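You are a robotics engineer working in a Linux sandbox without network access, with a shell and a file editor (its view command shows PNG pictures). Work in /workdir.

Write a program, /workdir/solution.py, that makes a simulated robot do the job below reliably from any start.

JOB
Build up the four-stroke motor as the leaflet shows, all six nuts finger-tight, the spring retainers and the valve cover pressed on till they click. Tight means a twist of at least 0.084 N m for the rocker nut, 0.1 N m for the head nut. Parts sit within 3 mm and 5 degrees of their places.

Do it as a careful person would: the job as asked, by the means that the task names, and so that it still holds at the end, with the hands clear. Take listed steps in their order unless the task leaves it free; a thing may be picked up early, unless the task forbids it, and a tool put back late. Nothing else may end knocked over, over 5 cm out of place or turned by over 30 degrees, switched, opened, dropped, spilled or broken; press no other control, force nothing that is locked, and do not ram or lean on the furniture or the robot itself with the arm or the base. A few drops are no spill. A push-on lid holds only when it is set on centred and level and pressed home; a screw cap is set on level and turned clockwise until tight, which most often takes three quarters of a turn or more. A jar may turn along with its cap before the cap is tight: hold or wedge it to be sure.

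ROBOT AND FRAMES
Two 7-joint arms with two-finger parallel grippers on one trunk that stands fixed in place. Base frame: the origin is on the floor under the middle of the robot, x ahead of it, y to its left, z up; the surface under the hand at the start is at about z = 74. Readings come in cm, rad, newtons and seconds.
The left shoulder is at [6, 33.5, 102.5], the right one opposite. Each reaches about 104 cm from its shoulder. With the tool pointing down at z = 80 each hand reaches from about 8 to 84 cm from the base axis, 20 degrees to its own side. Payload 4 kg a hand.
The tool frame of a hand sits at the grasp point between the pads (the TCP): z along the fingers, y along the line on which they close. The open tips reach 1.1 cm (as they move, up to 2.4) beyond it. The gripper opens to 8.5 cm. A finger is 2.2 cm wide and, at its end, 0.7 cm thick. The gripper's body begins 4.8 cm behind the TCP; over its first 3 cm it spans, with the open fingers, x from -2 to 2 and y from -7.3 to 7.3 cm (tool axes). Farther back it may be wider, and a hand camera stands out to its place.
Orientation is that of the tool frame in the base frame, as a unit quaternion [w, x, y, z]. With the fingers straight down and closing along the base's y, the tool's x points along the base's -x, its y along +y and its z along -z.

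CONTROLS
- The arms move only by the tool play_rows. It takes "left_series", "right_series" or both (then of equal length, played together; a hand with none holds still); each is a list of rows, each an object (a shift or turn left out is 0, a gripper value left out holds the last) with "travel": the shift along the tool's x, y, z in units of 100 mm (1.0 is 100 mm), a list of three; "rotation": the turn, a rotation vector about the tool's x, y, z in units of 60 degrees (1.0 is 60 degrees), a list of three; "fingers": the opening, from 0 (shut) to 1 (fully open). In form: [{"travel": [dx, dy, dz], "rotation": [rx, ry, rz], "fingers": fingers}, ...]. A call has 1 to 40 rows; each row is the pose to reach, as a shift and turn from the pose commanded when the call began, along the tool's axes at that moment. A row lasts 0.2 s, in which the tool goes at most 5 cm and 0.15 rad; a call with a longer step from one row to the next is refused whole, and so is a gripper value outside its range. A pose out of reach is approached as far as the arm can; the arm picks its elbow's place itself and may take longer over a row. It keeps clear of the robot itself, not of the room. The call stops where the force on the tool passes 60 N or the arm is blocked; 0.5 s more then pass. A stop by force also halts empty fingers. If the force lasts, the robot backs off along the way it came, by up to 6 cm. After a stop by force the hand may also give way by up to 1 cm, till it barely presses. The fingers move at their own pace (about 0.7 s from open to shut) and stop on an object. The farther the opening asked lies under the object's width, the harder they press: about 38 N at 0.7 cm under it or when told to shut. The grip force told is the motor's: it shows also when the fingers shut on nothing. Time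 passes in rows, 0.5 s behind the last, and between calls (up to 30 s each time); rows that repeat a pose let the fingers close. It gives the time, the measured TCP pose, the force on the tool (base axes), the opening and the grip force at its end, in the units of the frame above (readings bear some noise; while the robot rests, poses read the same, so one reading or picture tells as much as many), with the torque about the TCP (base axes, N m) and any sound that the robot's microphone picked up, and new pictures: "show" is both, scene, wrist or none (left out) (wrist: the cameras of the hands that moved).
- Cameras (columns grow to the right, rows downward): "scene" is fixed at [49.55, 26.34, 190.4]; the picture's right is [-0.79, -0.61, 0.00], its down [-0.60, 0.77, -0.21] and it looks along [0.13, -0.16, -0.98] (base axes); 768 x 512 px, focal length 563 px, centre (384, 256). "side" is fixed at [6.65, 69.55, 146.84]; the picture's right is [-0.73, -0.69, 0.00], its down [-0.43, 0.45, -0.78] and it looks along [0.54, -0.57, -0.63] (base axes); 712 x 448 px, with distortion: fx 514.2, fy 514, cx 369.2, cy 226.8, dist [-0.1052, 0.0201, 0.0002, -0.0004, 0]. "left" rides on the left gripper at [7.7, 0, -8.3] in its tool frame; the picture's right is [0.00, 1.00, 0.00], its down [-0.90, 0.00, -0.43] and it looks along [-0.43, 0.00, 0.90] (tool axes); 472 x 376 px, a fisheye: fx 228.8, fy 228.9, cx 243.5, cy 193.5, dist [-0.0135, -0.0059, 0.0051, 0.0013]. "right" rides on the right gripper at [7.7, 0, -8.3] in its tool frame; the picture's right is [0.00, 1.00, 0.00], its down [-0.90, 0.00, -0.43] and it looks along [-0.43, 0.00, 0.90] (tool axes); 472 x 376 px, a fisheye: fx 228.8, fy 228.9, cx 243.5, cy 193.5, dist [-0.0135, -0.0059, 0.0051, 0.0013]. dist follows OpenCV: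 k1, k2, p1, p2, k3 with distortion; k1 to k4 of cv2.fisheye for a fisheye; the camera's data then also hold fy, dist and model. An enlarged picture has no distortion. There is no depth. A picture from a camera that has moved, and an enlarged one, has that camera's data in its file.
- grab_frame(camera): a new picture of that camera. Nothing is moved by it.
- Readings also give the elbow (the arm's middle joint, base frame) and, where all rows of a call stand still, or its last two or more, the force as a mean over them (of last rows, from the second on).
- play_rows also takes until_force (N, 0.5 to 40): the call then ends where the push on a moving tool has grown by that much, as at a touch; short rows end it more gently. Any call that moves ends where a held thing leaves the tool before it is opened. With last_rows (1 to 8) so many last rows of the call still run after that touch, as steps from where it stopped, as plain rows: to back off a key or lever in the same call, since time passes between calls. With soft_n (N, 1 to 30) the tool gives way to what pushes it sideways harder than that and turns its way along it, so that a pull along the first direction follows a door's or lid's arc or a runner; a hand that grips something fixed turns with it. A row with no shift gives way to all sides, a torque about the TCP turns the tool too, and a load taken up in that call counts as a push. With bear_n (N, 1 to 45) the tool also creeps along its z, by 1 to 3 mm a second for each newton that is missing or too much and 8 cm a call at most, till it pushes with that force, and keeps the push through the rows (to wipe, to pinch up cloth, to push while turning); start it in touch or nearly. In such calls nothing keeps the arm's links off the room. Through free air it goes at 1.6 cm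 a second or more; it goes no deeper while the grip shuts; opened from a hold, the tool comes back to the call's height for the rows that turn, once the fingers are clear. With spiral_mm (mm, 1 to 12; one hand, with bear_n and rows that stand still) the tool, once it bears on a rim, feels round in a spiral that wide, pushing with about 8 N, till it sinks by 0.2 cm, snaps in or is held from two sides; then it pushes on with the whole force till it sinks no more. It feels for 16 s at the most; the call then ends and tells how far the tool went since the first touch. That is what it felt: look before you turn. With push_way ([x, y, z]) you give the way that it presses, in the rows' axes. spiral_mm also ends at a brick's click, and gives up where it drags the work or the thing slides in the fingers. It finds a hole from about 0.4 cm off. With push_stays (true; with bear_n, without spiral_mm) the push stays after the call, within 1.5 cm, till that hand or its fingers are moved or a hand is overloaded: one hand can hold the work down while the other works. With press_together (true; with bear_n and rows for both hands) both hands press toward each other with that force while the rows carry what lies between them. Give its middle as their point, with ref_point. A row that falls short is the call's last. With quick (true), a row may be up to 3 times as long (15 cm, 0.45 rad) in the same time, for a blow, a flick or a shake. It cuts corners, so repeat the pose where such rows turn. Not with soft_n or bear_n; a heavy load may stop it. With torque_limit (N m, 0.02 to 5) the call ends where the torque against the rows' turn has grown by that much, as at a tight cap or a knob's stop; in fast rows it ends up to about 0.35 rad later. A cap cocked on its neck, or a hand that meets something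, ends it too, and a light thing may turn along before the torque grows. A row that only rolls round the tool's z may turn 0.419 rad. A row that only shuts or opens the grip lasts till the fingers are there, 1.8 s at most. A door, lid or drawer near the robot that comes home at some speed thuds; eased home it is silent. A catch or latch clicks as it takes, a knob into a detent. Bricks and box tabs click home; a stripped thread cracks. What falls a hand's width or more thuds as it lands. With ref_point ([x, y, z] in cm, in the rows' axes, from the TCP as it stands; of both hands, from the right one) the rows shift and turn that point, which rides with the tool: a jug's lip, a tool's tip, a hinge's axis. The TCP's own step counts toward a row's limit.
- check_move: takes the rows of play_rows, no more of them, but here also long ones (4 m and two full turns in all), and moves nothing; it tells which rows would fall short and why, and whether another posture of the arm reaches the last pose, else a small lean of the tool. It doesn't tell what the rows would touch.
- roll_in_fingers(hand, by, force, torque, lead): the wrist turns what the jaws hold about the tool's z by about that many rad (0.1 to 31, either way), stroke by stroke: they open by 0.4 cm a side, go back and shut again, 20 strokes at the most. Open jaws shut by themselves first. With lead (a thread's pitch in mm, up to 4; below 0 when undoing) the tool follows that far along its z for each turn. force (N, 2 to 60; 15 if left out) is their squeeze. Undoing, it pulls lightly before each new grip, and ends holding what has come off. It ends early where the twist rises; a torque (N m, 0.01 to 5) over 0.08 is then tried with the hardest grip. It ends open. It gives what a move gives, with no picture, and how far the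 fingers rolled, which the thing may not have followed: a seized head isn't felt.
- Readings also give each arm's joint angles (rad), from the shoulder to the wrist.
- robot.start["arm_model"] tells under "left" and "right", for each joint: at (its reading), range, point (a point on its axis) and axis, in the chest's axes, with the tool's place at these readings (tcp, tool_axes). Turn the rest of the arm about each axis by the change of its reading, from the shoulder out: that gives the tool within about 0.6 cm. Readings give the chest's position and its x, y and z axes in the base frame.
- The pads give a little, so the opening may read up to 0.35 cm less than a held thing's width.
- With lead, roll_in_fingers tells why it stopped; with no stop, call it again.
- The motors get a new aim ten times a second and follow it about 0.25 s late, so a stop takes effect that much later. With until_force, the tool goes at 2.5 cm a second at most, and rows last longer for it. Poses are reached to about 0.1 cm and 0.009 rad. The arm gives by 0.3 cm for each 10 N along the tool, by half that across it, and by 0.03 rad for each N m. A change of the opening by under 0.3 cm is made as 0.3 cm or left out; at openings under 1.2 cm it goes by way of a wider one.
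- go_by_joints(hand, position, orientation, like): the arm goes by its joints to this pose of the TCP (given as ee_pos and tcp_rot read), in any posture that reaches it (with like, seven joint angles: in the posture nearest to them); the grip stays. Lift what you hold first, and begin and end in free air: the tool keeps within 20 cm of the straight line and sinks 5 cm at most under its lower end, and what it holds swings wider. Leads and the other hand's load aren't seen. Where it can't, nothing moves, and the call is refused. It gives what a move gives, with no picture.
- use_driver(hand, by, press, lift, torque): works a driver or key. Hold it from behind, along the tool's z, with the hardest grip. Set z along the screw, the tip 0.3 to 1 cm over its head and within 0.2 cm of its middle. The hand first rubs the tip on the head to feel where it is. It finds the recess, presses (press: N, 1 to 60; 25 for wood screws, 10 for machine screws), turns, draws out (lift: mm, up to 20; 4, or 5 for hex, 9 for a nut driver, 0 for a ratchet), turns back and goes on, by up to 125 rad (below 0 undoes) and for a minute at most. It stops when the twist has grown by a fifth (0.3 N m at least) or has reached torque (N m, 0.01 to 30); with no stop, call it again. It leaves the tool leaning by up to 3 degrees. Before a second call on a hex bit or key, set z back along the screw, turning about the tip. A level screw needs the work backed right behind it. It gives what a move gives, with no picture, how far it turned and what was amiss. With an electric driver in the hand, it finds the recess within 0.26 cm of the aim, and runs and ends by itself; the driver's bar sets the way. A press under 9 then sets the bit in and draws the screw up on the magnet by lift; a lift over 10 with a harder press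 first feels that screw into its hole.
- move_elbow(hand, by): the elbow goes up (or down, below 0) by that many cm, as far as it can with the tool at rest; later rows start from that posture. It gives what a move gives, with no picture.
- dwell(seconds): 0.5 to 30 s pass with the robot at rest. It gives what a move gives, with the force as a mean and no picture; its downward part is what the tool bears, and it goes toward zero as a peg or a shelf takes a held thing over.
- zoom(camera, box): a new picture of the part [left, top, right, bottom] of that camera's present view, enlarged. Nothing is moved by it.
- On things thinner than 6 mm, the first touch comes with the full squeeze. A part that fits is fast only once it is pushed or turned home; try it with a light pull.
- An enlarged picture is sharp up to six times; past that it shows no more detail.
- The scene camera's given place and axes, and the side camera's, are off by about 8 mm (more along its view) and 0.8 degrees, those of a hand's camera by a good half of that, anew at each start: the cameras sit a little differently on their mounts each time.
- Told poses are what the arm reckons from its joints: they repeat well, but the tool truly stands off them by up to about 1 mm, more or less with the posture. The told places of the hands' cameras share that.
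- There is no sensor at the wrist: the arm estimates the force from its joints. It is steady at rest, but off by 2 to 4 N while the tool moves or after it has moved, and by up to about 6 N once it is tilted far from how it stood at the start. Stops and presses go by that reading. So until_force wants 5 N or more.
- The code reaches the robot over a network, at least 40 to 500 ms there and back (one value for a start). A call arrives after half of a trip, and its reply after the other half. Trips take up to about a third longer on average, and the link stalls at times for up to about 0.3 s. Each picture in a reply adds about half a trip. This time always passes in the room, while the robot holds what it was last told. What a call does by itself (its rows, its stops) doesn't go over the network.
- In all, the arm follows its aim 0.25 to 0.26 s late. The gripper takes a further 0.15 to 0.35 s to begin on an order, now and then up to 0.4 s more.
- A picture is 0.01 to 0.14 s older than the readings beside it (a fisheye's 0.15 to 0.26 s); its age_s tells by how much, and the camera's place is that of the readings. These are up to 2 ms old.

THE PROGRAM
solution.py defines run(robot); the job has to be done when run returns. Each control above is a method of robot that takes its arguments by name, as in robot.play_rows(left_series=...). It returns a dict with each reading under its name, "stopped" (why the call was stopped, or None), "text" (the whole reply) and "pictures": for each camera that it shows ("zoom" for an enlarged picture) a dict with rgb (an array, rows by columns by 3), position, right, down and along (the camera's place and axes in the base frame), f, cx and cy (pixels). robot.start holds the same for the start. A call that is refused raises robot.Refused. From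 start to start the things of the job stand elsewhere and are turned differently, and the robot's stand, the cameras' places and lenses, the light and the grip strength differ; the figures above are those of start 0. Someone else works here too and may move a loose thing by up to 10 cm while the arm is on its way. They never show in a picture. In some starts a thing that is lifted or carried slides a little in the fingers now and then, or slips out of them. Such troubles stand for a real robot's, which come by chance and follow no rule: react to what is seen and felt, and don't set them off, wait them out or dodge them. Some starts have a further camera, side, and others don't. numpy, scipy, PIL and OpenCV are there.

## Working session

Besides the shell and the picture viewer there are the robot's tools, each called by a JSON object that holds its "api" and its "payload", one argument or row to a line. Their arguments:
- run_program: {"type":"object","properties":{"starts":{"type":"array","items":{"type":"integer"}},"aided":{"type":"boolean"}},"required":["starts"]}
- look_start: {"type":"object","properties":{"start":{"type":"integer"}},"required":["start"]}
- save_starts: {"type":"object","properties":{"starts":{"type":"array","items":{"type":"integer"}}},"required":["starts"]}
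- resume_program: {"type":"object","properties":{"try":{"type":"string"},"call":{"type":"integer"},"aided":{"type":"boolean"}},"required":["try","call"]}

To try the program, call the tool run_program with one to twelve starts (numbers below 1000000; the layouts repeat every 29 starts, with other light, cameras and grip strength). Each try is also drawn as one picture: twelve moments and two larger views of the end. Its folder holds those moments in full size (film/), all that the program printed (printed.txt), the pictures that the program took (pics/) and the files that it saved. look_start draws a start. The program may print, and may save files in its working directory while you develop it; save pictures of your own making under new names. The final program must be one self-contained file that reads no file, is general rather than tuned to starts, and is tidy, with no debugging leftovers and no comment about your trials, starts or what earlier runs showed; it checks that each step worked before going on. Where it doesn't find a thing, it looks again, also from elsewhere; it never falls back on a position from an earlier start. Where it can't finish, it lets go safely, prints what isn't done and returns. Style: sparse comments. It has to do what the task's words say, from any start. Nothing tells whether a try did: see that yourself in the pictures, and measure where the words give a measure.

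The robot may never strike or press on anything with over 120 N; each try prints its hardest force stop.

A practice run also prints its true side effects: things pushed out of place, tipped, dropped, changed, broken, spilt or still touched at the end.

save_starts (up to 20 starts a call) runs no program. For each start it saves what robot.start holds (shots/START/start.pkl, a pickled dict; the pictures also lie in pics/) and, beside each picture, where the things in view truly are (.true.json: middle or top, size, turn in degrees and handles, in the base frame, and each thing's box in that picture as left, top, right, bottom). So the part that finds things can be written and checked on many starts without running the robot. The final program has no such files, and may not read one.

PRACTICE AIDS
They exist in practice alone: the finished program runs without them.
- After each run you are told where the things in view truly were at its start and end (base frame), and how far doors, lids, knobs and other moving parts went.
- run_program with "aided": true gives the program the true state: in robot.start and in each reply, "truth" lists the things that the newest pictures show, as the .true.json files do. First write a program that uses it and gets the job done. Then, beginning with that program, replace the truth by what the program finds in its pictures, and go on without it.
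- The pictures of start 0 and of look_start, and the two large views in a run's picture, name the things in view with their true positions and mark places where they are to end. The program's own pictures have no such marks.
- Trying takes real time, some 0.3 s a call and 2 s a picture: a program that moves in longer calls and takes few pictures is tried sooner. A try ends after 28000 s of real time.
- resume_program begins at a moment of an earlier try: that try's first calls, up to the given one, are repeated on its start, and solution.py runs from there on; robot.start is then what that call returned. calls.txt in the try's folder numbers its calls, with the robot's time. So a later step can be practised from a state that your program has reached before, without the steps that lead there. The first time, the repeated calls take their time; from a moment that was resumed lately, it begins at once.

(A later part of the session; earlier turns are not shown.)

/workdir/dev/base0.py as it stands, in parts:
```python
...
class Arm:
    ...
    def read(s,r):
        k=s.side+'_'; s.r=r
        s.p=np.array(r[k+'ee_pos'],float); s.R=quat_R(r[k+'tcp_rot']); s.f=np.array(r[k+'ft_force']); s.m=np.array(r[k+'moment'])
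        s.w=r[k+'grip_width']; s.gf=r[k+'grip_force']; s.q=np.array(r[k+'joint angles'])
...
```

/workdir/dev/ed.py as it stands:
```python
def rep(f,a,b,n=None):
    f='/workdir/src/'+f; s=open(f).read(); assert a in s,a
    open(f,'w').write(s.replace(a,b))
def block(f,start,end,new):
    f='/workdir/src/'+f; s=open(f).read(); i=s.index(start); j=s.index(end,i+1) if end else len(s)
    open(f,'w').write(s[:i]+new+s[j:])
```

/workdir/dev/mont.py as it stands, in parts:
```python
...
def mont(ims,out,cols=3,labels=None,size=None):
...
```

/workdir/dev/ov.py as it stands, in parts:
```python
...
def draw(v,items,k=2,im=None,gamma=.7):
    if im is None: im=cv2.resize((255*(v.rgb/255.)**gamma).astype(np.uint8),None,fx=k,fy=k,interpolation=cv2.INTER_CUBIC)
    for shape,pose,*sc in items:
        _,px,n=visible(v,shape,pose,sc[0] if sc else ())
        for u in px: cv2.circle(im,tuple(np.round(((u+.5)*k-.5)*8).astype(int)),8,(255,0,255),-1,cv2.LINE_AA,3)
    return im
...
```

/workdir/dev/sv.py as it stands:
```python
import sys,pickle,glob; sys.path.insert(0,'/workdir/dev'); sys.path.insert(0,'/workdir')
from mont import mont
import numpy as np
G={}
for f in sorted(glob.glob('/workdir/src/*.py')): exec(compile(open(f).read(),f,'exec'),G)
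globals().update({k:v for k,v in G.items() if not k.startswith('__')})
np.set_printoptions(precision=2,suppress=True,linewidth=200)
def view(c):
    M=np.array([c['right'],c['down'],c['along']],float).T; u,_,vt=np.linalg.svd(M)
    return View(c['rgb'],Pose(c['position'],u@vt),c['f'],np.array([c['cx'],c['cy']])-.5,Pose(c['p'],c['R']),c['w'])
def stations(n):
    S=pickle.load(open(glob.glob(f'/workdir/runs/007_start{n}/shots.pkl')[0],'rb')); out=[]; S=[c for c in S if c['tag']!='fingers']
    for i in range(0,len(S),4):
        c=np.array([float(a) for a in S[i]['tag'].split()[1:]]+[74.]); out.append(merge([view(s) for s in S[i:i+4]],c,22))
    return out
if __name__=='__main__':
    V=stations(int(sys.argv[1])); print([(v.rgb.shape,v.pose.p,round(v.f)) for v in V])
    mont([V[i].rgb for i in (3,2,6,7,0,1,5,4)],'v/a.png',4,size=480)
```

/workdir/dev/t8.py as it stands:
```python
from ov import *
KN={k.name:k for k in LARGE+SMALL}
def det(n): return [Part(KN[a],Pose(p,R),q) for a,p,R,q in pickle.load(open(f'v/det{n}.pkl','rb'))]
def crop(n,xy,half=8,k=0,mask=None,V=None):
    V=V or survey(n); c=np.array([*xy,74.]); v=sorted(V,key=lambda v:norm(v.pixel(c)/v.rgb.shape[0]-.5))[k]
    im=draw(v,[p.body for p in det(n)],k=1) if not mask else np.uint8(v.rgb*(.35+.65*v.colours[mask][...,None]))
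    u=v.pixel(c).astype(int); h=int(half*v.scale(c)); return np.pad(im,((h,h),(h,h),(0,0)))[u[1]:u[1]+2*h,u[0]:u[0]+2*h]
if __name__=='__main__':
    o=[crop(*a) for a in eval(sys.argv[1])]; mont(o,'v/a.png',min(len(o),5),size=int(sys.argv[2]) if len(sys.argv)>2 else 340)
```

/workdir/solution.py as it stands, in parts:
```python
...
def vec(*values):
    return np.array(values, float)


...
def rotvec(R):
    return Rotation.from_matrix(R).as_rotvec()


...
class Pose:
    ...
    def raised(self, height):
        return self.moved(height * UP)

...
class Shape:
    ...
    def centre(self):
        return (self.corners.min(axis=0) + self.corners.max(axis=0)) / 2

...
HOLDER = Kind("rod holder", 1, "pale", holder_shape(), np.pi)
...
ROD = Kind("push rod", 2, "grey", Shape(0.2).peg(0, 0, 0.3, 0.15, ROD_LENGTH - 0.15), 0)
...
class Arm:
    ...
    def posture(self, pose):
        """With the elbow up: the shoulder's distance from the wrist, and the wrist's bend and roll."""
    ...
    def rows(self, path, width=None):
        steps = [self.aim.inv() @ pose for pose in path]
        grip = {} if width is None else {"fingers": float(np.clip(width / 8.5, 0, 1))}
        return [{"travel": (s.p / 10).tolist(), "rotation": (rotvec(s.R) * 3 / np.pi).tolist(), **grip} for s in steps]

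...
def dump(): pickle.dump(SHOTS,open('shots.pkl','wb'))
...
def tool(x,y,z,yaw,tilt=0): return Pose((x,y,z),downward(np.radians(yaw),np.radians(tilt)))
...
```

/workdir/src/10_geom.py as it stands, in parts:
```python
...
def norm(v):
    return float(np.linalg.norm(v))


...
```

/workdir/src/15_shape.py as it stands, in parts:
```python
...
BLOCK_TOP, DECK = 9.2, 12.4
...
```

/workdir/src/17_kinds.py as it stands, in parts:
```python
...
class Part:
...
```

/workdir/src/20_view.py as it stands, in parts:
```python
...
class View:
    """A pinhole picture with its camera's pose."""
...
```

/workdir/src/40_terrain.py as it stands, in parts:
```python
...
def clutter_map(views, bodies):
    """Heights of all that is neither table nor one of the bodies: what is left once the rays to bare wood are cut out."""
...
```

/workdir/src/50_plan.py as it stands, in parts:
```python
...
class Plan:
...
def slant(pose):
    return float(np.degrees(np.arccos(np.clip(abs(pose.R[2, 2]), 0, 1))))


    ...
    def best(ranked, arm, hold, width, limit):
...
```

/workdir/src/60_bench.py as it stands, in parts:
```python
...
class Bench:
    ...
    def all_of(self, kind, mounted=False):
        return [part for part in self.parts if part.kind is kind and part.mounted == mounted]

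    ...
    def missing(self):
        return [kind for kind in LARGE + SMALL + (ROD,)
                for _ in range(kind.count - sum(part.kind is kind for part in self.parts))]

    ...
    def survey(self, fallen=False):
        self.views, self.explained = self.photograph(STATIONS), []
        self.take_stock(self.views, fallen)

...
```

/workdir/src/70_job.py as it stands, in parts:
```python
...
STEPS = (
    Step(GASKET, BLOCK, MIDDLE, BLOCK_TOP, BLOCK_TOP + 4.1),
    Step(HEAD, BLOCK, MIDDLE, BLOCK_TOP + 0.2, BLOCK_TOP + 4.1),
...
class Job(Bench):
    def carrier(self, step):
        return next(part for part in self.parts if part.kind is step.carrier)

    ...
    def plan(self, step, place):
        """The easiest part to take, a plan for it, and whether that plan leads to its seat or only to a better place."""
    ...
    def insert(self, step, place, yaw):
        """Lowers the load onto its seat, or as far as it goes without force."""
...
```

```bash
cd /workdir && cat > dev/dbg.py <<'E'


# ======== development hooks
import time, pickle, zlib, base64, traceback, os
np.set_printoptions(precision=2, suppress=True, linewidth=220)
_log = open('log.txt', 'w'); META = []; D = dict(n=0, t=0, view=None, t0=time.time())
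KN = {k.name: k for k in LARGE + SMALL + (ROD,)}
def log(*a): print(f"[{D['n']} {D['t']:.0f}s]", *a, file=_log, flush=True)
def extra(t): return ' | '.join(l for l in t.split('\n') if l and not any(l.startswith(k) for k in ('left_', 'right_', 'chest', 'left joints', 'right joints', 'time_s', 'stops so far')))
def pp(P): return (P.p, P.R)
def pr(P): return f"{P.p} r{np.degrees(rotvec(P.R)).round(1)}"
class Spy:
    def __init__(s, robot):
        s._r = robot; s.start = dict(robot.start); s.Refused = robot.Refused
        if RESUME:
            D['n'] = RESUME['n']; s.start.update(s.dwell(seconds=.5)); s.start['pictures'] = {c: s.grab_frame(camera=c)['pictures'][c] for c in ('left', 'right')}
    def __getattr__(s, k):
        f = getattr(s._r, k)
        def g(**kw):
            try: r = f(**kw)
            except Exception as e: log('REFUSED', k, str(e)[:300]); raise
            D['n'] += 1; D['t'] = r.get('time_s', D['t'])
            if k in ('play_rows', 'roll_in_fingers'):
                side = kw.get('hand') or ('left' if 'left_series' in kw else 'right'); rows = kw.get(side + '_series', [])
                o = {a: b for a, b in kw.items() if not a.endswith('series') and a != 'push_way'}
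                log('   .', side[0], len(rows), o or '', f"g{rows[0]['fingers']*8.5:.1f}" if rows and 'fingers' in rows[0] else '', np.array(r[side + '_ee_pos']), 'F', np.array(r[side + '_ft_force']).round(1), 'M%.2f' % r[side + '_moment'][2], 'w', r[side + '_grip_width'], r[side + '_grip_force'], 'q7 %.1f' % r[side + '_joint angles'][6], extra(r['text'])[:230])
            return r
        return g
_zoom = Arm.zoom
def zoom(s, points):
    v = _zoom(s, points); v.n = D['n']; D['view'] = v; return v
Arm.zoom = zoom
def shot(tag, job, part, before, after, q):
    v = D['view']
    META.append(dict(n=v.n, tag=tag, kind=part.kind.name, cam=pp(v.pose), f=v.f, c=v.centre, tool=pp(v.tool), w=v.width, before=pp(before), after=pp(after), q=q,
                     others=[(o.kind.name, *pp(o.pose)) for o in job.parts if o is not part] + ([(job.load.part.kind.name, *pp(job.load.pose))] if job.load and job.load.part is not part else [])))
    pickle.dump(META, open('meta.pkl', 'wb'))
    d = after.p - before.p
    log(tag, part.kind.name, 'q', q, 'd(base)', d, 'd(tool)', d @ v.tool.R, 'r(tool)', np.degrees(rotvec(after.R @ before.R.T) @ v.tool.R).round(1), 'at', after.p)
def hook(cls, name):
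    def deco(f):
        old = getattr(cls, name); setattr(cls, name, lambda s, *a, **k: f(old, s, *a, **k))
    return deco
@hook(Bench, 'locate')
def _(old, s, arm, part, *a, **k):
    b = part.pose; r = old(s, arm, part, *a, **k); shot('locate', s, part, b, part.pose, (r, round(part.quality, 2))); return r
@hook(Bench, 'gauge')
def _(old, s, *a, **k):
    b = s.load.pose; r = old(s, *a, **k); shot('gauge', s, s.load.part, b, s.load.pose, round(r, 2)); return r
@hook(Job, 'sight')
def _(old, s, arm, step, *a, **k):
    c = s.carrier(step); b = c.pose; r = old(s, arm, step, *a, **k); shot('sight', s, c, b, c.pose, round(r, 2)); return r
@hook(Job, 'check')
def _(old, s, arm, part, *a, **k):
    r = old(s, arm, part, *a, **k); shot('check', s, part, part.pose, part.pose @ r[1], round(r[0], 2)); return r
@hook(Job, 'plan')
def _(old, s, *a, **k):
    t = time.process_time(); r = part, p, final = old(s, *a, **k)
    log('PLAN', part.kind.name, part.centre, 'q%.2f' % part.quality, p.arm.side, 'final' if final else 'STAGE', 'cost %.1f' % p.cost, 'grip', part.kind.grips.index(p.grip), 'slant %.0f %.0f' % (slant(p.start @ p.hold), slant(p.goal @ p.hold)), 'roll %.1f %.1f' % (p.arm.posture(p.start @ p.hold)[2], p.arm.posture(p.goal @ p.hold)[2]), '%.1fs' % (time.process_time() - t)); return r
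@hook(Bench, 'take_stock')
def _(old, s, views, *a, **k):
    c = s.clutter; old(s, views, *a, **k)
    if not s.views: s.clutter = c
    log('STOCK', ' '.join(f'{p.kind.name}({p.centre[0]:.0f},{p.centre[1]:.0f}){p.quality:.2f}' for p in s.parts if not p.mounted), 'MISSING', [k.name for k in s.missing()])
    pickle.dump([dict(rgb=cv2.imencode('.jpg', v.rgb, [1, 97, cv2.IMWRITE_JPEG_SAMPLING_FACTOR, cv2.IMWRITE_JPEG_SAMPLING_FACTOR_444])[1], cam=pp(v.pose), f=v.f, c=v.centre, tool=pp(v.tool), w=v.width) for v in views], open(f"survey{D['n']}.pkl", 'wb'))
def plain(p): return (p.kind.name, *pp(p.pose), p.quality, p.mounted)
@hook(Job, 'mount')
def _(old, s, step, place):
    i = [(a, b) for a in STEPS for b in a.places].index((step, place))
    if RESUME and i < RESUME['i']: return
    if i >= UNTIL: return
    pickle.dump(dict(n=D['n'], i=i, parts=[plain(p) for p in s.parts], clutter=zlib.compress(np.uint8(s.clutter[::3, ::3] * 2).tobytes()), err={k: pp(a.mount_error) for k, a in s.arms.items()}), open(f'state{i}.pkl', 'wb'))
    log('==== STEP', i, step.kind.name, place, 'real %.0f' % (time.time() - D['t0'])); return old(s, step, place)
if RESUME:
    RESUME = pickle.loads(base64.b64decode(RESUME))
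    @hook(Bench, 'wake')
    def _(old, s):
        for k, a in s.arms.items(): a.mount_error = Pose(*RESUME['err'][k])
        s.parts = [Part(KN[a], Pose(p, R), q, m) for a, p, R, q, m in RESUME['parts']]
        s.clutter = np.float32(np.frombuffer(zlib.decompress(RESUME['clutter']), np.uint8).reshape(300, 520).repeat(3, 0).repeat(3, 1) / 2); D['skip'] = 1
    @hook(Bench, 'survey')
    def _(old, s, *a, **k):
        if not D.pop('skip', 0): old(s, *a, **k)
_run = run
def run(robot):
    try: _run(Spy(robot))
    except Exception as e: log(traceback.format_exc()); print('EXC', repr(e)[:100])
    log('END real %.0f' % (time.time() - D['t0']))
E
cat > dev/b.py <<'E'
"""b.py [until] [try_dir step] [extra.py]: builds solution.py with hooks"""
import sys,glob,base64,pickle
a=sys.argv[1:]; ex=[x for x in a if x.endswith('.py')]; a=[x for x in a if x not in ex]
s=''.join(open(f).read() for f in sorted(glob.glob('/workdir/src/*.py')))
R=None
if len(a)>2:
    raw=open(f'/workdir/runs/{a[1]}/state{a[2]}.pkl','rb').read(); R=base64.b64encode(raw).decode(); print('resume call',pickle.loads(raw)['n'])
s+=f'\nUNTIL={a[0] if a else 99}\nRESUME={R!r}\n'+open('/workdir/dev/dbg.py').read()+''.join(open(f).read() for f in ex)
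open('/workdir/solution.py','w').write(s); compile(s,'s','exec')
E
cat > dev/tp.py <<'E'
from t8 import *
import time
class FA(Arm):
    def __init__(s,side):
        s.side=side; s.sign=1 if side=='left' else -1; s.shoulder=vec(6,33.54*s.sign,102.5); s.mount=Pose((7.7,0,-8.3))
def job(n):
    V=survey(n); F=[]
    for p in sorted(det(n),key=lambda p:-p.quality):
        if sum(q.kind is p.kind for q in F)<p.kind.count: F.append(p)
    J=Job.__new__(Job); J.arms={s:FA(s) for s in ('left','right')}; J.parts=F
    for h in [p for p in F if p.kind is HOLDER]: F+= [Part(ROD, h.pose @ Pose((x, 0, 0.6)), h.quality) for x in (-2.35, 2.35)]
    J.clutter=clutter_map(V,[p.body for p in F]); return J
def dry(J):
    out=[]
    for step in STEPS:
        for place in step.places:
            for k in range(3):
                t=time.time()
                try: part,p,final=J.plan(step,place)
                except Trouble as e: out.append(f'{step.kind.name}: FAIL {[q.centre.round() for q in J.all_of(step.kind)]}'); break
                out.append(f"{step.kind.name}({part.centre[0]:.0f},{part.centre[1]:.0f}){p.arm.side[0]}{'' if final else ' STAGE'} c{p.cost:.1f} g{part.kind.grips.index(p.grip)} s{slant(p.start@p.hold):.0f}/{slant(p.goal@p.hold):.0f} {time.time()-t:.0f}s")
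                part.pose=p.goal.raised(-step.rest*final); part.mounted=final
                if final: break
    return out
if __name__=='__main__':
    for n in eval(sys.argv[1]): print(n,'; '.join(dry(job(n))),flush=True)
E
python dev/tp.py "[12,17]"
```

```text
12 gasket: FAIL [array([71., 29., 76.])]; head(44,23)l c1.0 g0 s0/0 0s; head nut(47,-13)l c0.7 g0 s0/0 3s; head nut(52,-7)l c1.2 g0 s4/4 2s; head nut(70,-23)r c2.5 g0 s2/2 2s; head nut(53,-1)l STAGE c3.5 g0 s20/20 2s; head nut(44,-10)l c0.6 g0 s0/0 0s; guide plate(56,41)l c2.8 g0 s0/0 0s; push rod(67,-16)r c2.3 g0 s12/12 1s; push rod(68,-12)r c2.0 g0 s9/9 0s; spring(63,18)l c3.9 g0 s16/16 4s; spring(70,13)l STAGE c7.6 g0 s25/25 2s; spring(42,-10)l c1.6 g0 s4/4 0s; retainer(61,-14)r c2.0 g0 s0/0 1s; retainer(66,-24)r c1.7 g0 s0/0 0s; rocker(45,1)l c0.9 g0 s0/0 0s; rocker(53,-19)l c1.9 g0 s2/2 0s; rocker nut(68,-33)r STAGE c14.7 g1 s50/40 0s; rocker nut(46,-4)l c0.8 g0 s0/0 0s; rocker nut(53,-26)l STAGE c14.9 g1 s50/40 0s; rocker nut(46,-4)l c0.9 g0 s2/2 0s; cover(67,44)l c0.8 g0 s4/4 0s
17 gasket: FAIL [array([71., 37., 76.])]; head(46,30)l c0.9 g0 s4/4 0s; head nut(66,2)l c0.9 g0 s4/4 5s; head nut(60,4)l STAGE c1.7 g0 s12/12 5s; head nut(44,10)l c0.8 g0 s4/4 4s; head nut: FAIL [array([77.,  7., 75.]), array([72., 13., 75.])]; head nut: FAIL [array([77.,  7., 75.]), array([72., 13., 75.])]; guide plate(56,57)l c2.8 g0 s0/0 0s; push rod(68,-13)l c2.9 g0 s16/16 1s; push rod(66,-17)l c3.0 g0 s16/16 0s; spring(68,-26)r c4.2 g0 s16/16 3s; spring: FAIL [array([74., 18., 75.])]; retainer(55,-5)l c1.5 g0 s0/0 2s; retainer(72,4)r STAGE c6.7 g0 s25/25 2s; retainer(54,-6)l c1.3 g0 s0/0 0s; rocker(52,-22)l c1.7 g0 s4/4 1s; rocker: FAIL [array([ 86., -22.,  75.])]; rocker nut(45,-1)r STAGE c14.9 g1 s55/35 0s; rocker nut(50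,0)l c0.8 g0 s0/0 0s; rocker nut: FAIL [array([65., -4., 75.])]; cover(59,47)l c0.5 g0 s0/0 0s/workdir/src/50_plan.py:84: RuntimeWarning: invalid value encountered in scalar subtract
  goal_cost, goal = best(at_goal, arm, hold, grip.width + 0.6, plan.cost - cost - start_cost)
```

```bash
cd /workdir && cat > /tmp/e.py <<'E'
import sys; sys.path.insert(0,'/workdir/dev')
from ed import *
rep('70_job.py','BLOCK_TOP, BLOCK_TOP + 4.1),','BLOCK_TOP, BLOCK_TOP + 4.1, rest=0.35),')
rep('50_plan.py','''        goal_cost, goal = best(at_goal, arm, hold, grip.width + 0.6, plan.cost - cost - start_cost)
        if start and goal:''','''        goal_cost, goal = best(at_goal, arm, hold, grip.width + 0.6, plan.cost - cost - start_cost) if start else (0, None)
        if goal:''')
E
python /tmp/e.py; python dev/tp.py "[12]" | cut -c1-200; python dev/b.py 99
```

```text
12 gasket(71,29)l c3.4 g2 s9/9 0s; head(44,23)l c1.0 g0 s0/0 0s; head nut(47,-13)l c0.7 g0 s0/0 1s; head nut(52,-7)l c1.2 g0 s4/4 1s; head nut(70,-23)r c2.5 g0 s2/2 1s; head nut(53,-1)l STAGE c3.5 g0 
```

{"api": "run_program", "payload": {
  "starts": [12,0]
}}

```text
start 12: the program ran to its end; ended at 266 s after 177 calls; force stops 0; side effects: none; picture: runs/022_start12/film.png
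truly, at the start (base frame, cm): head gasket middle [70.9, 28.8, 75.7], turned -91.0 degrees; cylinder head middle [44.0, 23.3, 77.7], turned -56.0 degrees; guide plate middle [55.7, 41.5, 74.8], turned 75.0 degrees; push rod middle [67.8, -11.7, 80.1], turned -100.0 degrees; blue valve spring middle [63.4, 17.8, 75.2], turned -10.0 degrees; rocker arm middle [45.1, 0.6, 74.6], turned 84.0 degrees; push rod middle [66.9, -16.5, 80.1], turned -100.0 degrees; blue valve spring middle [70.4, 13.3, 75.2], turned -51.0 degrees; rocker arm middle [52.9, -18.8, 74.6], turned 86.0 degrees; head nut middle [52.9, -0.8, 74.8], turned -163.0 degrees; head nut middle [46.9, -13.3, 74.8], turned -31.0 degrees; head nut middle [52.1, -7.6, 74.8], turned -126.0 degrees; head nut middle [70.6, -22.9, 74.8], turned 77.0 degrees; spring retainer middle [60.9, -13.6, 74.4], turned -178.0 degrees; spring retainer middle [66.4, -24.5, 74.4], turned -89.0 degrees; rocker nut middle [68.7, -32.8, 74.6], turned -82.0 degrees
truly, at the end (base frame, cm): head gasket middle [62.1, 7.0, 83.3], turned -91.0 degrees; cylinder head middle [60.3, 7.0, 87.1], turned -90.0 degrees; guide plate middle [55.7, 41.5, 74.8], turned 75.0 degrees; push rod middle [67.8, -11.7, 80.1], turned -100.0 degrees; blue valve spring middle [63.4, 17.8, 75.2], turned -10.0 degrees; rocker arm middle [45.1, 0.6, 74.6], turned 84.0 degrees; push rod middle [66.9, -16.5, 80.1], turned -100.0 degrees; blue valve spring middle [70.4, 13.3, 75.2], turned -51.0 degrees; rocker arm middle [52.9, -18.8, 74.6], turned 86.0 degrees; head nut middle [52.9, -0.8, 74.8], turned -163.0 degrees; head nut middle [65.8, 12.2, 87.9], turned 128.0 degrees; head nut middle [52.1, -7.6, 74.8], turned -126.0 degrees; head nut middle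 [70.6, -22.9, 74.8], turned 77.0 degrees; spring retainer middle [60.9, -13.6, 74.4], turned -178.0 degrees; spring retainer middle [66.4, -24.5, 74.4], turned -89.0 degrees; rocker nut middle [68.7, -32.8, 74.6], turned -82.0 degrees
EXC ZeroDivisionError('float division by zero')

start 0: the program ran to its end; ended at 502 s after 257 calls; force stops 0; side effects: none; picture: runs/022_start0/film.png
truly, at the start (base frame, cm): head gasket middle [69.7, 30.0, 75.7], turned -77.0 degrees; cylinder head middle [51.6, 23.4, 77.7], turned 83.0 degrees; guide plate middle [55.1, 46.3, 74.8], turned -82.0 degrees; push rod middle [71.9, -12.5, 80.1], turned -82.0 degrees; blue valve spring middle [71.9, 16.7, 75.2], turned 153.0 degrees; rocker arm middle [85.6, -32.7, 74.6], turned 66.0 degrees; push rod middle [72.5, -17.4, 80.1], turned -82.0 degrees; blue valve spring middle [50.5, -3.0, 75.2], turned -116.0 degrees; rocker arm middle [68.3, -5.7, 74.6], turned 33.0 degrees; head nut middle [48.4, 9.9, 74.8], turned -88.0 degrees; head nut middle [69.5, -31.4, 74.8], turned -179.0 degrees; head nut middle [56.2, -14.4, 74.8], turned -137.0 degrees; head nut middle [65.5, -27.4, 74.8], turned -33.0 degrees; spring retainer middle [59.9, -4.7, 74.4], turned -122.0 degrees; spring retainer middle [43.6, -25.6, 74.4], turned 135.0 degrees; rocker nut middle [70.2, 3.5, 74.6], turned 12.0 degrees
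truly, at the end (base frame, cm): head gasket middle [62.1, 7.0, 83.3], turned -90.0 degrees; cylinder head middle [60.3, 7.0, 87.1], turned -90.0 degrees; guide plate middle [55.1, 46.3, 74.8], turned -82.0 degrees; push rod middle [71.9, -12.5, 80.1], turned -82.0 degrees; blue valve spring middle [71.9, 16.7, 75.2], turned 153.0 degrees; rocker arm middle [85.6, -32.7, 74.6], turned 66.0 degrees; push rod middle [72.5, -17.4, 80.1], turned -82.0 degrees; blue valve spring middle [50.5, -3.0, 75.2], turned -116.0 degrees; rocker arm middle [68.3, -5.7, 74.6], turned 33.0 degrees; head nut middle [48.4, 9.9, 74.8], turned -88.0 degrees; head nut middle [55.9, -22.1, 74.8], turned -134.0 degrees; head nut middle [65.8, 12.2, 87.2], turned -46.0 degrees; head nut middle [65.8, 1.8, 87.5], turned -78.0 degrees; spring retainer middle [59.9, -4.7, 74.4], turned -122.0 degrees; spring retainer middle [43.6, -25.6, 74.4], turned 135.0 degrees; rocker nut middle [70.2, 3.5, 74.6], turned 12.0 degrees
EXC Lost('the part slipped out')
```

```bash
cd /workdir && cat > dev/lg.sh <<'E'
#!/bin/bash
# lg.sh RUN START [from-step] [to-step] [v]
f=/workdir/runs/$(printf %03d $1)_start$2/log.txt
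awk -v a=${3:--1} -v b=${4:-99} 'BEGIN{s=-1} /==== STEP/{s=$5} s>=a&&s<=b' $f | sed -E 's/stopped in row ([0-9]+) \((left|right) hand\): the force on the tool changed[^|]*/TOUCH\1/; s/ +/ /g; s/\[ /[/g' | if [ -z "$5" ]; then grep -v '\] \. [lr] '; else cat; fi | cut -c1-${W:-230}
E
chmod +x dev/lg.sh; dev/lg.sh 22 0 -1 1;  dev/lg.sh 22 0 2 2 v
```

```text
[109 75s] STOCK block(62,7)0.82 head(52,23)0.75 gasket(70,30)0.90 cover(65,46)0.74 guide plate(55,46)0.83 peg stand(69,-40)0.74 rod holder(72,-15)0.64 spring(72,17)0.88 spring(51,-3)0.87 rocker(68,-6)0.82 rocker(85,-33)0.77 retain
[109 75s] ==== STEP 0 gasket (0, 0) real 216
[109 75s] PLAN gasket [69.73 30.02 75.69] q0.90 left final cost 0.8 grip 1 slant 0 0 roll -0.2 -0.4 0.1s
[112 107s] sight block q 0.83 d(base) [0. -0.03 -0. ] d(tool) [0. 0.03 0. ] r(tool) [-0. 0.1 0. ] at [62.04 6.97 74. ]
[114 111s] locate gasket q (np.True_, np.float64(0.86)) d(base) [-0.09 -0.1 -0.07] d(tool) [-0.11 0.08 0.07] r(tool) [0. 0. 0.1] at [69.64 29.92 75.52]
[121 120s] gauge gasket q 0.83 d(base) [-0. -0.02 0.04] d(tool) [-0. 0.02 -0.04] r(tool) [0. 0.3 0.2] at [61.84 6.94 88.25]
[130 132s] sight block q 0.8 d(base) [-0.01 -0.02 0.03] d(tool) [-0.01 0.02 -0.03] r(tool) [-0. 0. 0.] at [62.03 6.96 74.03]
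[131 132s] check gasket q 0.83 d(base) [0.05 0.06 -0.03] d(tool) [0.05 -0.06 0.03] r(tool) [0. 0.2 -0.5] at [62.06 7.01 83.2 ]
[131 132s] ==== STEP 1 head (0, 0) real 304
[131 132s] PLAN head [51.6 23.42 77.76] q0.75 left final cost 1.0 grip 0 slant 0 0 roll -1.7 1.1 0.1s
[133 136s] sight block q 0.7 d(base) [0.01 -0.01 -0.03] d(tool) [0.01 -0.01 0.03] r(tool) [-0. -0. -0.1] at [62.04 6.95 74. ]
[135 144s] locate head q (np.True_, np.float64(0.67)) d(base) [-0.03 -0.11 -0. ] d(tool) [-0.11 -0.01 0. ] r(tool) [0. 0. -0.1] at [49.88 23.53 74.01]
[142 159s] gauge head q 0.65 d(base) [-0.05 -0.08 0.03] d(tool) [0.08 0.05 -0.03] r(tool) [-0.1 0.4 0.2] at [61.94 6.85 88.38]
[151 172s] sight block q 0.6 d(base) [-0.01 -0.09 -0.01] d(tool) [0.09 0.01 0.01] r(tool) [-0. 0. 0.1] at [62.03 6.86 73.99]
[152 172s] check head q 0.74 d(base) [-0.02 0.07 -0.07] d(tool) [-0.07 0.02 0.07] r(tool) [-0.1 0.2 -0.4] at [61.99 6.93 83.32]
[153 172s] locate head q (np.True_, np.float64(0.73)) d(base) [-0. 0.08 -0.03] d(tool) [-0.07 0. 0.03] r(tool) [-0. 0. -0.3] at [62.01 6.93 83.35]
[153 172s] ==== STEP 2 head nut (-5.2, 3.8) real 369
[153 172s] PLAN head nut [55.99 -14.39 74.8 ] q0.61 left final cost 1.0 grip 0 slant 6 6 roll 0.1 -1.5 1.1s
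[154 178s] . l 12 g2.4 [56.05 -14.45 79.58] F [1.5 -0.7 1.1] M0.13 w 2.36 0.1 q7 -0.1 
[155 178s] locate head nut q (np.True_, np.float64(0.66)) d(base) [0.22 -0.08 -0. ] d(tool) [0.2 -0.11 0.03] r(tool) [0.1 -0. -1. ] at [56.2 -14.48 74. ]
[156 179s] . l 2 [56.32 -14.61 79.83] F [1.4 -0.7 1.9] M0.09 w 2.36 0.1 q7 -0.1 
[157 180s] . l 2 [56.38 -14.65 79.05] F [0.8 -2.4 1.1] M0.10 w 2.36 0.0 q7 -0.1 
[158 182s] . l 7 {'until_force': 8} [56.43 -14.73 77.24] F [-0.3 -1. -1. ] M0.18 w 2.36 0.0 q7 -0.1 
[159 183s] . l 1 g1.0 [56.42 -14.72 77.22] F [-0.2 -1.1 -0.9] M0.18 w 1.28 20.4 q7 -0.1 
[160 185s] . l 4 [56.46 -14.71 78.73] F [-0.6 -0.9 0. ] M0.00 w 1.28 19.5 q7 -0.1 
[161 190s] . l 25 [66.09 12.34 91.52] F [-0.1 0.4 1.8] M0.09 w 1.28 19.5 q7 -1.4 
[162 190s] sight head q 0.58 d(base) [-0.01 -0.1 -0.02] d(tool) [-0.09 0.04 0.01] r(tool) [0. 0. -0.1] at [62.01 6.84 83.34]
[163 190s] gauge head nut q 0.6 d(base) [-0.04 -0.07 0.02] d(tool) [-0.08 0. -0.03] r(tool) [0. -0.5 0. ] at [65.88 11.99 88.32]
[164 192s] . l 2 [65.98 12.34 91.17] F [1.2 0.5 2.1] M0.03 w 1.28 19.9 q7 -1.5 
[165 193s] . l 3 [65.91 12.43 90.84] F [1. -0.5 3.4] M0.16 w 1.28 19.2 q7 -1.5 
[166 195s] . l 6 {'until_force': 6} [65.99 12.46 90.36] F [-1.4 1.2 5.8] M0.08 w 1.28 19.7 q7 -1.5 
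[167 203s] . l 32 {'torque_limit': 0.2} [65.45 12.1 90.19] F [-1.3 3.8 4.5] M0.08 w 1.32 20.2 q7 2.3 
[168 205s] . l 5 {'until_force': 6} [65.46 12.1 90.19] F [0.7 3.1 -2.8] M0.07 w 1.32 19.7 q7 2.3 
[169 206s] . l 2 [65.31 12.04 90.14] F [-8. 5.5 0.7] M0.10 w 1.28 20.0 q7 2.3 
[170 207s] . l 2 [65.63 12.12 90.14] F [-11.3 3.4 -0.3] M0.12 w 1.28 19.2 q7 2.3 
[171 209s] . l 1 g2.0 [65.62 12.12 90.14] F [0.8 -1.4 1.9] M0.11 w 2.04 0.1 q7 2.3 
[172 215s] . l 15 [66.38 12.04 90.49] F [0.8 -2.2 0.6] M0.00 w 2.08 1.2 q7 -2.2 
[173 216s] . l 1 g1.1 [66.18 11.76 90.48] F [-4.4 -3.4 2.3] M0.15 w 1.28 18.4 q7 -2.2 
[174 222s] . l 15 {'torque_limit': 0.15} [66.05 12.24 90.21] F [-9.1 1.7 3. ] M0.13 w 1.28 18.8 q7 2.2 
[175 224s] . l 1 g2.0 [66.09 12.19 90.21] F [-0.6 -1.2 0.9] M0.24 w 2.04 0.0 q7 2.2 
[176 229s] . l 15 [66.16 11.89 90.22] F [0.4 0.9 0.6] M0.11 w 2.04 0.1 q7 -2.3 
[177 230s] . l 1 g1.1 [66.06 11.9 90.23] F [-2.1 -0.1 1.3] M0.12 w 1.32 18.7 q7 -2.2 
[178 236s] . l 15 {'torque_limit': 0.15} [65.89 12.18 90.03] F [-7.4 3. 1.6] M0.10 w 1.28 17.7 q7 2.2 
[179 238s] . l 1 g2.0 [65.89 12.19 90.04] F [-0.4 0.4 1.6] M0.07 w 2.04 0.1 q7 2.2 
[180 243s] . l 15 [66.07 11.86 89.99] F [0.5 1.2 1. ] M0.05 w 2.04 0.0 q7 -2.2 
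[181 244s] . l 1 g1.1 [66.08 11.86 90. ] F [0.6 1.4 1.1] M0.04 w 1.32 18.1 q7 -2.2 
[182 247s] . l 15 {'torque_limit': 0.15} [65.48 12.09 89.92] F [1.3 0.4 0.9] M0.15 w 1.28 18.2 q7 -0.6 stopped in row 7 (left hand): the torque grew by the amount asked; the commanded pose is now the measured one
[183 249s] . l 1 g2.0 [65.48 12.09 89.93] F [1.8 0.5 0.7] M0.15 w 2.04 0.1 q7 -0.6 
[184 250s] . l 4 [65.88 12.07 89.96] F [1.5 0.2 -0.5] M0.09 w 2.04 0.0 q7 -1.4 
[185 252s] . l 1 g1.1 [65.77 12.06 89.85] F [0.5 -0.7 -0.5] M0.16 w 1.28 18.7 q7 -1.4 
[186 256s] . l 12 {'torque_limit': 0.15} [65.91 12.21 89.77] F [3.6 1.1 -0.1] M0.11 w 1.28 18.8 q7 2.2 
[187 257s] . l 1 g2.0 [65.85 12.09 89.83] F [0.6 -0.5 -0.5] M0.04 w 2.04 0.1 q7 2.2 
[188 263s] . l 15 [65.73 12.04 89.82] F [0.6 0. 0.5] M0.03 w 2.04 0.1 q7 -2.3 
[189 264s] . l 1 g1.1 [65.8 12.19 89.81] F [3.2 1. 1. ] M0.20 w 1.28 18.5 q7 -2.3 
[190 270s] . l 15 {'torque_limit': 0.15} [65.82 12.17 89.69] F [5.4 0.7 0.8] M0.09 w 1.28 18.3 q7 2.2 
[191 271s] . l 1 g2.0 [65.71 12.12 89.71] F [1.5 -0.3 0.2] M0.10 w 2.04 0.2 q7 2.2 
[192 277s] . l 15 [65.8 12.02 89.77] F [0.1 -1.1 3.6] M0.09 w 2.04 0.0 q7 -2.3 
[193 278s] . l 1 g1.1 [65.89 12.11 89.74] F [0.4 0. 2. ] M0.12 w 1.28 18.7 q7 -2.3 
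[194 284s] . l 15 {'torque_limit': 0.15} [65.91 12.19 89.63] F [0.2 0.6 1.1] M0.06 w 1.32 19.1 q7 2.2 
[195 285s] . l 1 g2.0 [65.82 12.16 89.62] F [1. 0.4 1. ] M0.12 w 2.04 0.2 q7 2.2 
[196 290s] . l 15 [65.79 12.02 89.62] F [0.3 1.2 2.9] M0.02 w 2.04 0.0 q7 -2.3 
[197 292s] . l 1 g1.1 [65.89 12.09 89.64] F [2.1 1.4 1.6] M0.18 w 1.28 19.1 q7 -2.2 
[198 297s] . l 15 {'torque_limit': 0.15} [65.94 12.17 89.54] F [1.4 1.3 -1.2] M0.21 w 1.28 19.2 q7 2.2 
[199 298s] . l 1 g2.0 [65.82 12.04 89.56] F [-0.6 -0.1 1.2] M0.10 w 2.04 0.0 q7 2.2 
[200 303s] . l 15 [65.77 12.12 89.47] F [1.2 0.6 1.9] M0.13 w 2.04 0.1 q7 -2.2 
[201 305s] . l 1 g1.1 [65.79 12.19 89.46] F [0.8 -0.7 1.5] M0.19 w 1.28 18.2 q7 -2.2 
[202 310s] . l 15 {'torque_limit': 0.15} [65.8 12.15 89.37] F [0.8 -1.3 0.3] M0.07 w 1.28 18.4 q7 2.2 
[203 311s] . l 1 g2.0 [65.81 12.17 89.45] F [-0.6 -0.4 -0.1] M0.13 w 2.04 0.0 q7 2.2 
[204 317s] . l 15 [65.82 12.06 89.49] F [0.5 0.5 0.3] M-0.03 w 2.04 0.1 q7 -2.2 
[205 318s] . l 1 g1.1 [65.84 12.14 89.51] F [2.7 -0.3 0.5] M0.03 w 1.28 18.5 q7 -2.2 
[206 320s] . l 15 {'torque_limit': 0.15} [65.8 12.12 89.48] F [0.2 1.5 1.9] M0.04 w 1.28 18.2 q7 -1.7 stopped in row 4 (left hand): the torque grew by the amount asked; the commanded pose is now the measured one
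[207 322s] . l 1 g2.0 [65.8 12.11 89.47] F [0.1 1. 1.2] M0.05 w 2.04 0.1 q7 -1.7 
[208 324s] . l 7 [65.8 12.12 89.62] F [1. 0.5 1.4] M-0.01 w 2.04 0.0 q7 -0.2 
[209 338s] . l 0 {'hand': 'left', 'by': 4.0, 'lead': 1.25, 'torque': 0.18} [65.78 12.17 89.59] F [0.5 -1.9 -1. ] M0.15 w 2.0 0.1 q7 -0.5 fingers rolled: 0.646 | strokes: 2 | stopped: the twist at the wrist rose to the torque asked
[210 339s] . l 4 [65.81 12.13 92.52] F [1.3 -0.5 -0.8] M0.03 w 2.0 0.1 q7 -0.4 
[211 339s] sight head q 0.77 d(base) [0.04 0.1 -0.01] d(tool) [0.01 -0.11 0.01] r(tool) [-0. 0. -0.2] at [62.04 6.94 83.33]
[212 339s] check head nut q 0.71 d(base) [0. -0. 0.01] d(tool) [0. -0. -0.01] r(tool) [-0.1 -0.2 -42.2] at [65.82 12.16 86.34]
```

```bash
cd /workdir && dev/lg.sh 22 0 3 3 v | tail -32 | cut -c1-170;  dev/lg.sh 22 12 2 2 v | head -24 | cut -c1-170
```

```text
[218 354s] . r 6 {'until_force': 8} [65.16 -27.35 77.23] F [-1.6 1.1 0.7] M0.08 w 2.44 0.1 q7 -0.2 
[219 355s] . r 1 g1.0 [65.17 -27.34 77.24] F [-1.5 1.1 0.7] M0.09 w 1.28 18.9 q7 -0.2 
[220 356s] . r 4 [65.18 -27.32 78.75] F [-0.9 0.7 0. ] M-0.11 w 1.28 18.1 q7 -0.2 
[221 364s] . r 37 [66.2 1.67 91.44] F [-0.8 0. 0.2] M0.03 w 1.28 18.8 q7 2.4 
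[222 364s] sight head q 0.7 d(base) [-0.27 0.06 -0.02] d(tool) [0.27 0.06 0. ] r(tool) [-0. 0. -0.2] at [61.77 7. 83.31]
[223 364s] gauge head nut q 0.69 d(base) [-0.11 0.03 -0.12] d(tool) [0.12 0.03 0.11] r(tool) [-0.3 1.4 0.1] at [65.8 1.7 88.07]
[224 366s] . r 2 [65.93 1.86 91.43] F [-0.2 -0.4 -0.3] M0.01 w 1.28 18.5 q7 2.4 
[225 367s] . r 4 [65.81 1.86 90.85] F [-0.7 0. 0.5] M0.06 w 1.28 18.3 q7 2.3 
[226 369s] . r 5 {'until_force': 6} [65.96 1.81 90.37] F [-1.2 0.6 3.5] M0.10 w 1.28 18.0 q7 2.3 
[227 378s] . r 40 {'torque_limit': 0.2} [65.81 2.08 90.22] F [2.4 -2.5 5.3] M0.13 w 1.28 18.6 q7 -2.4 
[228 380s] . r 5 {'until_force': 6} [65.82 2.08 90.22] F [3.7 -1.9 -0.5] M0.14 w 1.28 19.1 q7 -2.4 
[229 381s] . r 2 [65.83 2.09 90.29] F [7.2 4. -1.3] M-0.01 w 1.28 18.7 q7 -2.4 
[230 383s] . r 1 g2.0 [65.83 2.09 90.29] F [-0.5 -0.8 1.8] M0.00 w 2.04 0.1 q7 -2.4 
[231 388s] . r 12 [65.37 1.72 90.37] F [2. 2.3 1.1] M0.03 w 2.08 1.4 q7 1.6 
[232 390s] . r 1 g1.1 [65.51 2.01 90.39] F [7.1 7.3 1.6] M0.06 w 1.28 18.5 q7 1.6 
[233 396s] . r 13 {'torque_limit': 0.15} [65.72 1.82 90.37] F [8.8 4.9 1.4] M-0.15 w 1.28 18.3 q7 -2.4 
[234 398s] . r 1 g2.0 [65.73 1.82 90.37] F [-0.8 -0.1 1.5] M-0.17 w 2.04 0.1 q7 -2.4 
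[235 404s] . r 15 [65.26 1.55 89.9 ] F [-1.3 -0.6 2. ] M0.12 w 2.04 0.1 q7 2.5 
[236 405s] . r 1 g1.1 [65.23 1.78 89.9 ] F [-0.4 3. 0.9] M0.12 w 1.48 18.2 q7 2.5 
[237 411s] . r 15 {'torque_limit': 0.15} [65.75 1.81 89.9 ] F [10.8 5.6 2.6] M0.10 w 1.28 17.9 q7 -2.4 
[238 412s] . r 1 g2.0 [65.75 1.81 89.9 ] F [-0.6 -0.2 2.5] M0.08 w 2.04 0.1 q7 -2.4 
[239 418s] . r 15 [65.12 1.69 89.71] F [-0.3 1.1 0.5] M-0.06 w 2.04 0.1 q7 2.5 
[240 419s] . r 1 g1.1 [65.18 1.76 89.8 ] F [0.9 2.6 0.6] M-0.02 w 1.48 20.5 q7 2.5 
[241 421s] . r 15 {'torque_limit': 0.15} [65.22 2.02 89.78] F [-1.3 0.3 0.6] M0.12 w 1.48 20.3 q7 2.1 stopped in row 3 (right hand): the torque grew by the amount asked; 
[242 422s] . r 1 g2.0 [65.22 2.01 89.77] F [-1.1 -0.6 0.5] M0.07 w 2.0 0.2 q7 2.1 
[243 425s] . r 7 [65.65 1.77 90.05] F [-0.6 1.1 1. ] M-0.05 w 2.0 0.1 q7 0.3 
[244 445s] . r 0 {'hand': 'right', 'by': 4.0, 'lead': 1.25, 'torque': 0.18} [65.77 1.84 89.86] F [-0.5 -1. 1.3] M0.21 w 2.28 0.1 q7 -0.6 fingers rolled: 3.997 | strokes: 
[245 464s] . r 0 {'hand': 'right', 'by': 4.0, 'lead': 1.25, 'torque': 0.18} [65.75 1.78 89.71] F [-1.2 -0.1 0.4] M0.05 w 2.36 0.1 q7 -1.5 fingers rolled: 3.997 | strokes:
[246 484s] . r 0 {'hand': 'right', 'by': 4.0, 'lead': 1.25, 'torque': 0.18} [65.74 1.82 89.68] F [0.1 0. 0.7] M-0.19 w 2.32 0.0 q7 -2.3 fingers rolled: 3.997 | strokes: 2
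[247 485s] . r 4 [65.81 1.79 92.69] F [0.4 -1.2 0.2] M-0.02 w 2.32 0.0 q7 -2.3 
[248 485s] sight head q 0.79 d(base) [0.05 -0.05 -0.01] d(tool) [0.03 -0.07 0.01] r(tool) [-0. 0. 0.2] at [61.83 6.96 83.3 ]
[249 485s] check head nut q 0.75 d(base) [0.02 0.01 0.29] d(tool) [-0.01 -0.02 -0.29] r(tool) [0. -0.2 -13.3] at [65.67 1.78 86.59]
[153 210s] ==== STEP 2 head nut (-5.2, 3.8) real 413
[153 210s] PLAN head nut [46.67 -13.29 74.8 ] q0.59 left final cost 0.7 grip 0 slant 0 0 roll -0.0 -2.4 0.9s
[154 217s] . l 13 g2.4 [46.47 -13.23 79.67] F [-0.6 -0.8 0.2] M0.07 w 2.37 0.0 q7 -0.3 
[155 217s] locate head nut q (np.True_, np.float64(0.71)) d(base) [0.26 0.01 -0.01] d(tool) [0.17 -0.2 0. ] r(tool) [0. -0.1 13.6] at [46.93 -13.28 73.99]
[156 219s] . l 3 [47.06 -13.25 79.66] F [0.3 -2.1 -1.6] M-0.09 w 2.37 0.1 q7 -0.1 
[157 220s] . l 2 [46.88 -13.27 78.92] F [-1.6 -0.9 -0.4] M0.03 w 2.37 0.0 q7 -0.1 
[158 222s] . l 6 {'until_force': 8} [46.92 -13.25 77.12] F [-0.5 -0.9 0.3] M0.07 w 2.37 0.0 q7 -0.1 
[159 224s] . l 1 g1.0 [46.93 -13.3 77.15] F [-0.8 -0.8 0.2] M0.04 w 1.27 19.2 q7 -0.1 
[160 226s] . l 4 [46.9 -13.27 78.63] F [-0.6 -0.7 -1.2] M-0.07 w 1.27 19.6 q7 -0.1 
[161 234s] . l 32 [65.86 12.3 91.39] F [-0.3 -1.1 -0.9] M-0.06 w 1.27 19.1 q7 -2.4 
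[162 234s] sight head q 0.46 d(base) [0.02 0.04 -0. ] d(tool) [0.02 0.03 0. ] r(tool) [-0. 0. 0.] at [62.06 7.21 83.28]
[163 234s] gauge head nut q 0.67 d(base) [0.06 -0.09 0.04] d(tool) [-0.11 0.01 -0.04] r(tool) [0. -1.4 0.1] at [65.93 12.21 88.27]
[164 236s] . l 2 [65.75 12.44 91.14] F [0. -0.4 0.3] M-0.01 w 1.27 19.5 q7 -2.4 
[165 238s] . l 4 [65.87 12.51 90.68] F [0.2 -0.9 -0.1] M-0.05 w 1.27 19.3 q7 -2.4 
[166 240s] . l 6 {'until_force': 6} [65.85 12.42 90.43] F [-0.8 -1. 1.2] M-0.06 w 1.27 19.5 q7 -2.4 TOUCH6
[167 241s] . l 4 {'until_force': 6} [65.83 12.43 90.41] F [-0.9 -1.1 6. ] M-0.07 w 1.27 19.5 q7 -2.4 
[168 251s] . l 1 {'bear_n': 8, 'spiral_mm': 3} [65.8 12.29 90.08] F [-0.5 -0.8 -0.2] M-0.13 w 1.27 19.8 q7 -2.4 the left tool went since the first touch: [-0.06, -0.12, -
[169 252s] . l 40 {'torque_limit': 0.2} [65.83 12.3 90.07] F [0.5 -0.9 1.2] M0.07 w 1.27 19.2 q7 -2.0 stopped in row 4 (left hand): the torque grew by the amount asked; t
[170 254s] . l 5 {'until_force': 6} [65.83 12.3 90.07] F [0.2 -0.7 -0.2] M0.08 w 1.27 19.6 q7 -2.0 TOUCH5
[171 256s] . l 5 {'until_force': 6} [65.83 12.3 90.07] F [-0.2 -0.7 -0.6] M0.08 w 1.27 19.6 q7 -2.0 TOUCH5
[172 258s] . l 5 {'until_force': 6} [65.83 12.3 90.08] F [-0.2 -0.8 -0.8] M0.09 w 1.27 19.7 q7 -2.0 TOUCH5
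[173 260s] . l 5 {'until_force': 6} [65.83 12.3 90.08] F [-0.2 -0.7 -1. ] M0.09 w 1.27 19.7 q7 -2.0 TOUCH5
[174 261s] . l 5 {'until_force': 6} [65.82 12.3 90.08] F [-0.4 -1. -0.9] M0.12 w 1.27 19.3 q7 -2.0 TOUCH4
[175 263s] . l 5 {'until_force': 6} [65.82 12.3 90.08] F [-0.5 -0.9 -1.1] M0.15 w 1.27 19.6 q7 -2.0 TOUCH5
```

```bash
cd /workdir && cat > dev/mv.py <<'E'
"""mv.py RUN START 'tags or call numbers' [cols] [size] [raw]"""
from ov import *
from PIL import Image
KN={k.name:k for k in LARGE+SMALL+(ROD,)}
def rd(run,s): return f'/workdir/runs/{run:03d}_start{s}'
def metas(run,s):
    M=pickle.load(open(rd(run,s)+'/meta.pkl','rb')); Z=sorted(glob.glob(rd(run,s)+'/pics/*_zoom.png'),key=lambda f:int(f.split('/')[-1].split('_')[0]))
    calls=[int(l.split()[0]) for l in open(rd(run,s)+'/calls.txt') if l.rstrip().endswith('zoom')][-len(Z):]; F=dict(zip(calls,Z))
    for m in M: m['file']=F.get(m['n'])
    return M
def mview(m): return View(np.array(Image.open(m['file']).convert('RGB')),Pose(*m['cam']),m['f'],m['c'],Pose(*m['tool']),m['w'])
def mscreens(m,v): return [(KN[a].shape,Pose(p,R)) for a,p,R in m['others'] if norm(p-m['after'][0])<25]+[v.hand]
def overlay(m,pose=None,raw=False,k=1):
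    v=mview(m); return draw(v,[] if raw else [(KN[m['kind']].shape,pose or Pose(*m['after']),mscreens(m,v))],k=k)
def pick(run,s,what):
    M=metas(run,s); return [m for w in what.split(',') for m in M if str(m['n'])==w or w==m['tag'] or w==m['tag']+':'+m['kind'] or w==m['kind']]
if __name__=='__main__':
    a=sys.argv; M=[dict(m,s=s) for s in a[2].split(',') for m in pick(int(a[1]),s,a[3])]
    mont([overlay(m,raw=len(a)>6) for m in M],'v/a.png',int(a[4]) if len(a)>4 else 3,[f"{m['s']}:{m['n']} {m['tag']} {m['kind']} {m['q']}" for m in M],int(a[5]) if len(a)>5 else 520)
E
python dev/mv.py 22 12,0 162,222 3 620; python -c "
from PIL import Image; import glob
print({Image.open(f).size for f in glob.glob('runs/022_start0/pics/*zoom.png')[-30:]})"
```

```text
{(472, 472)}
```

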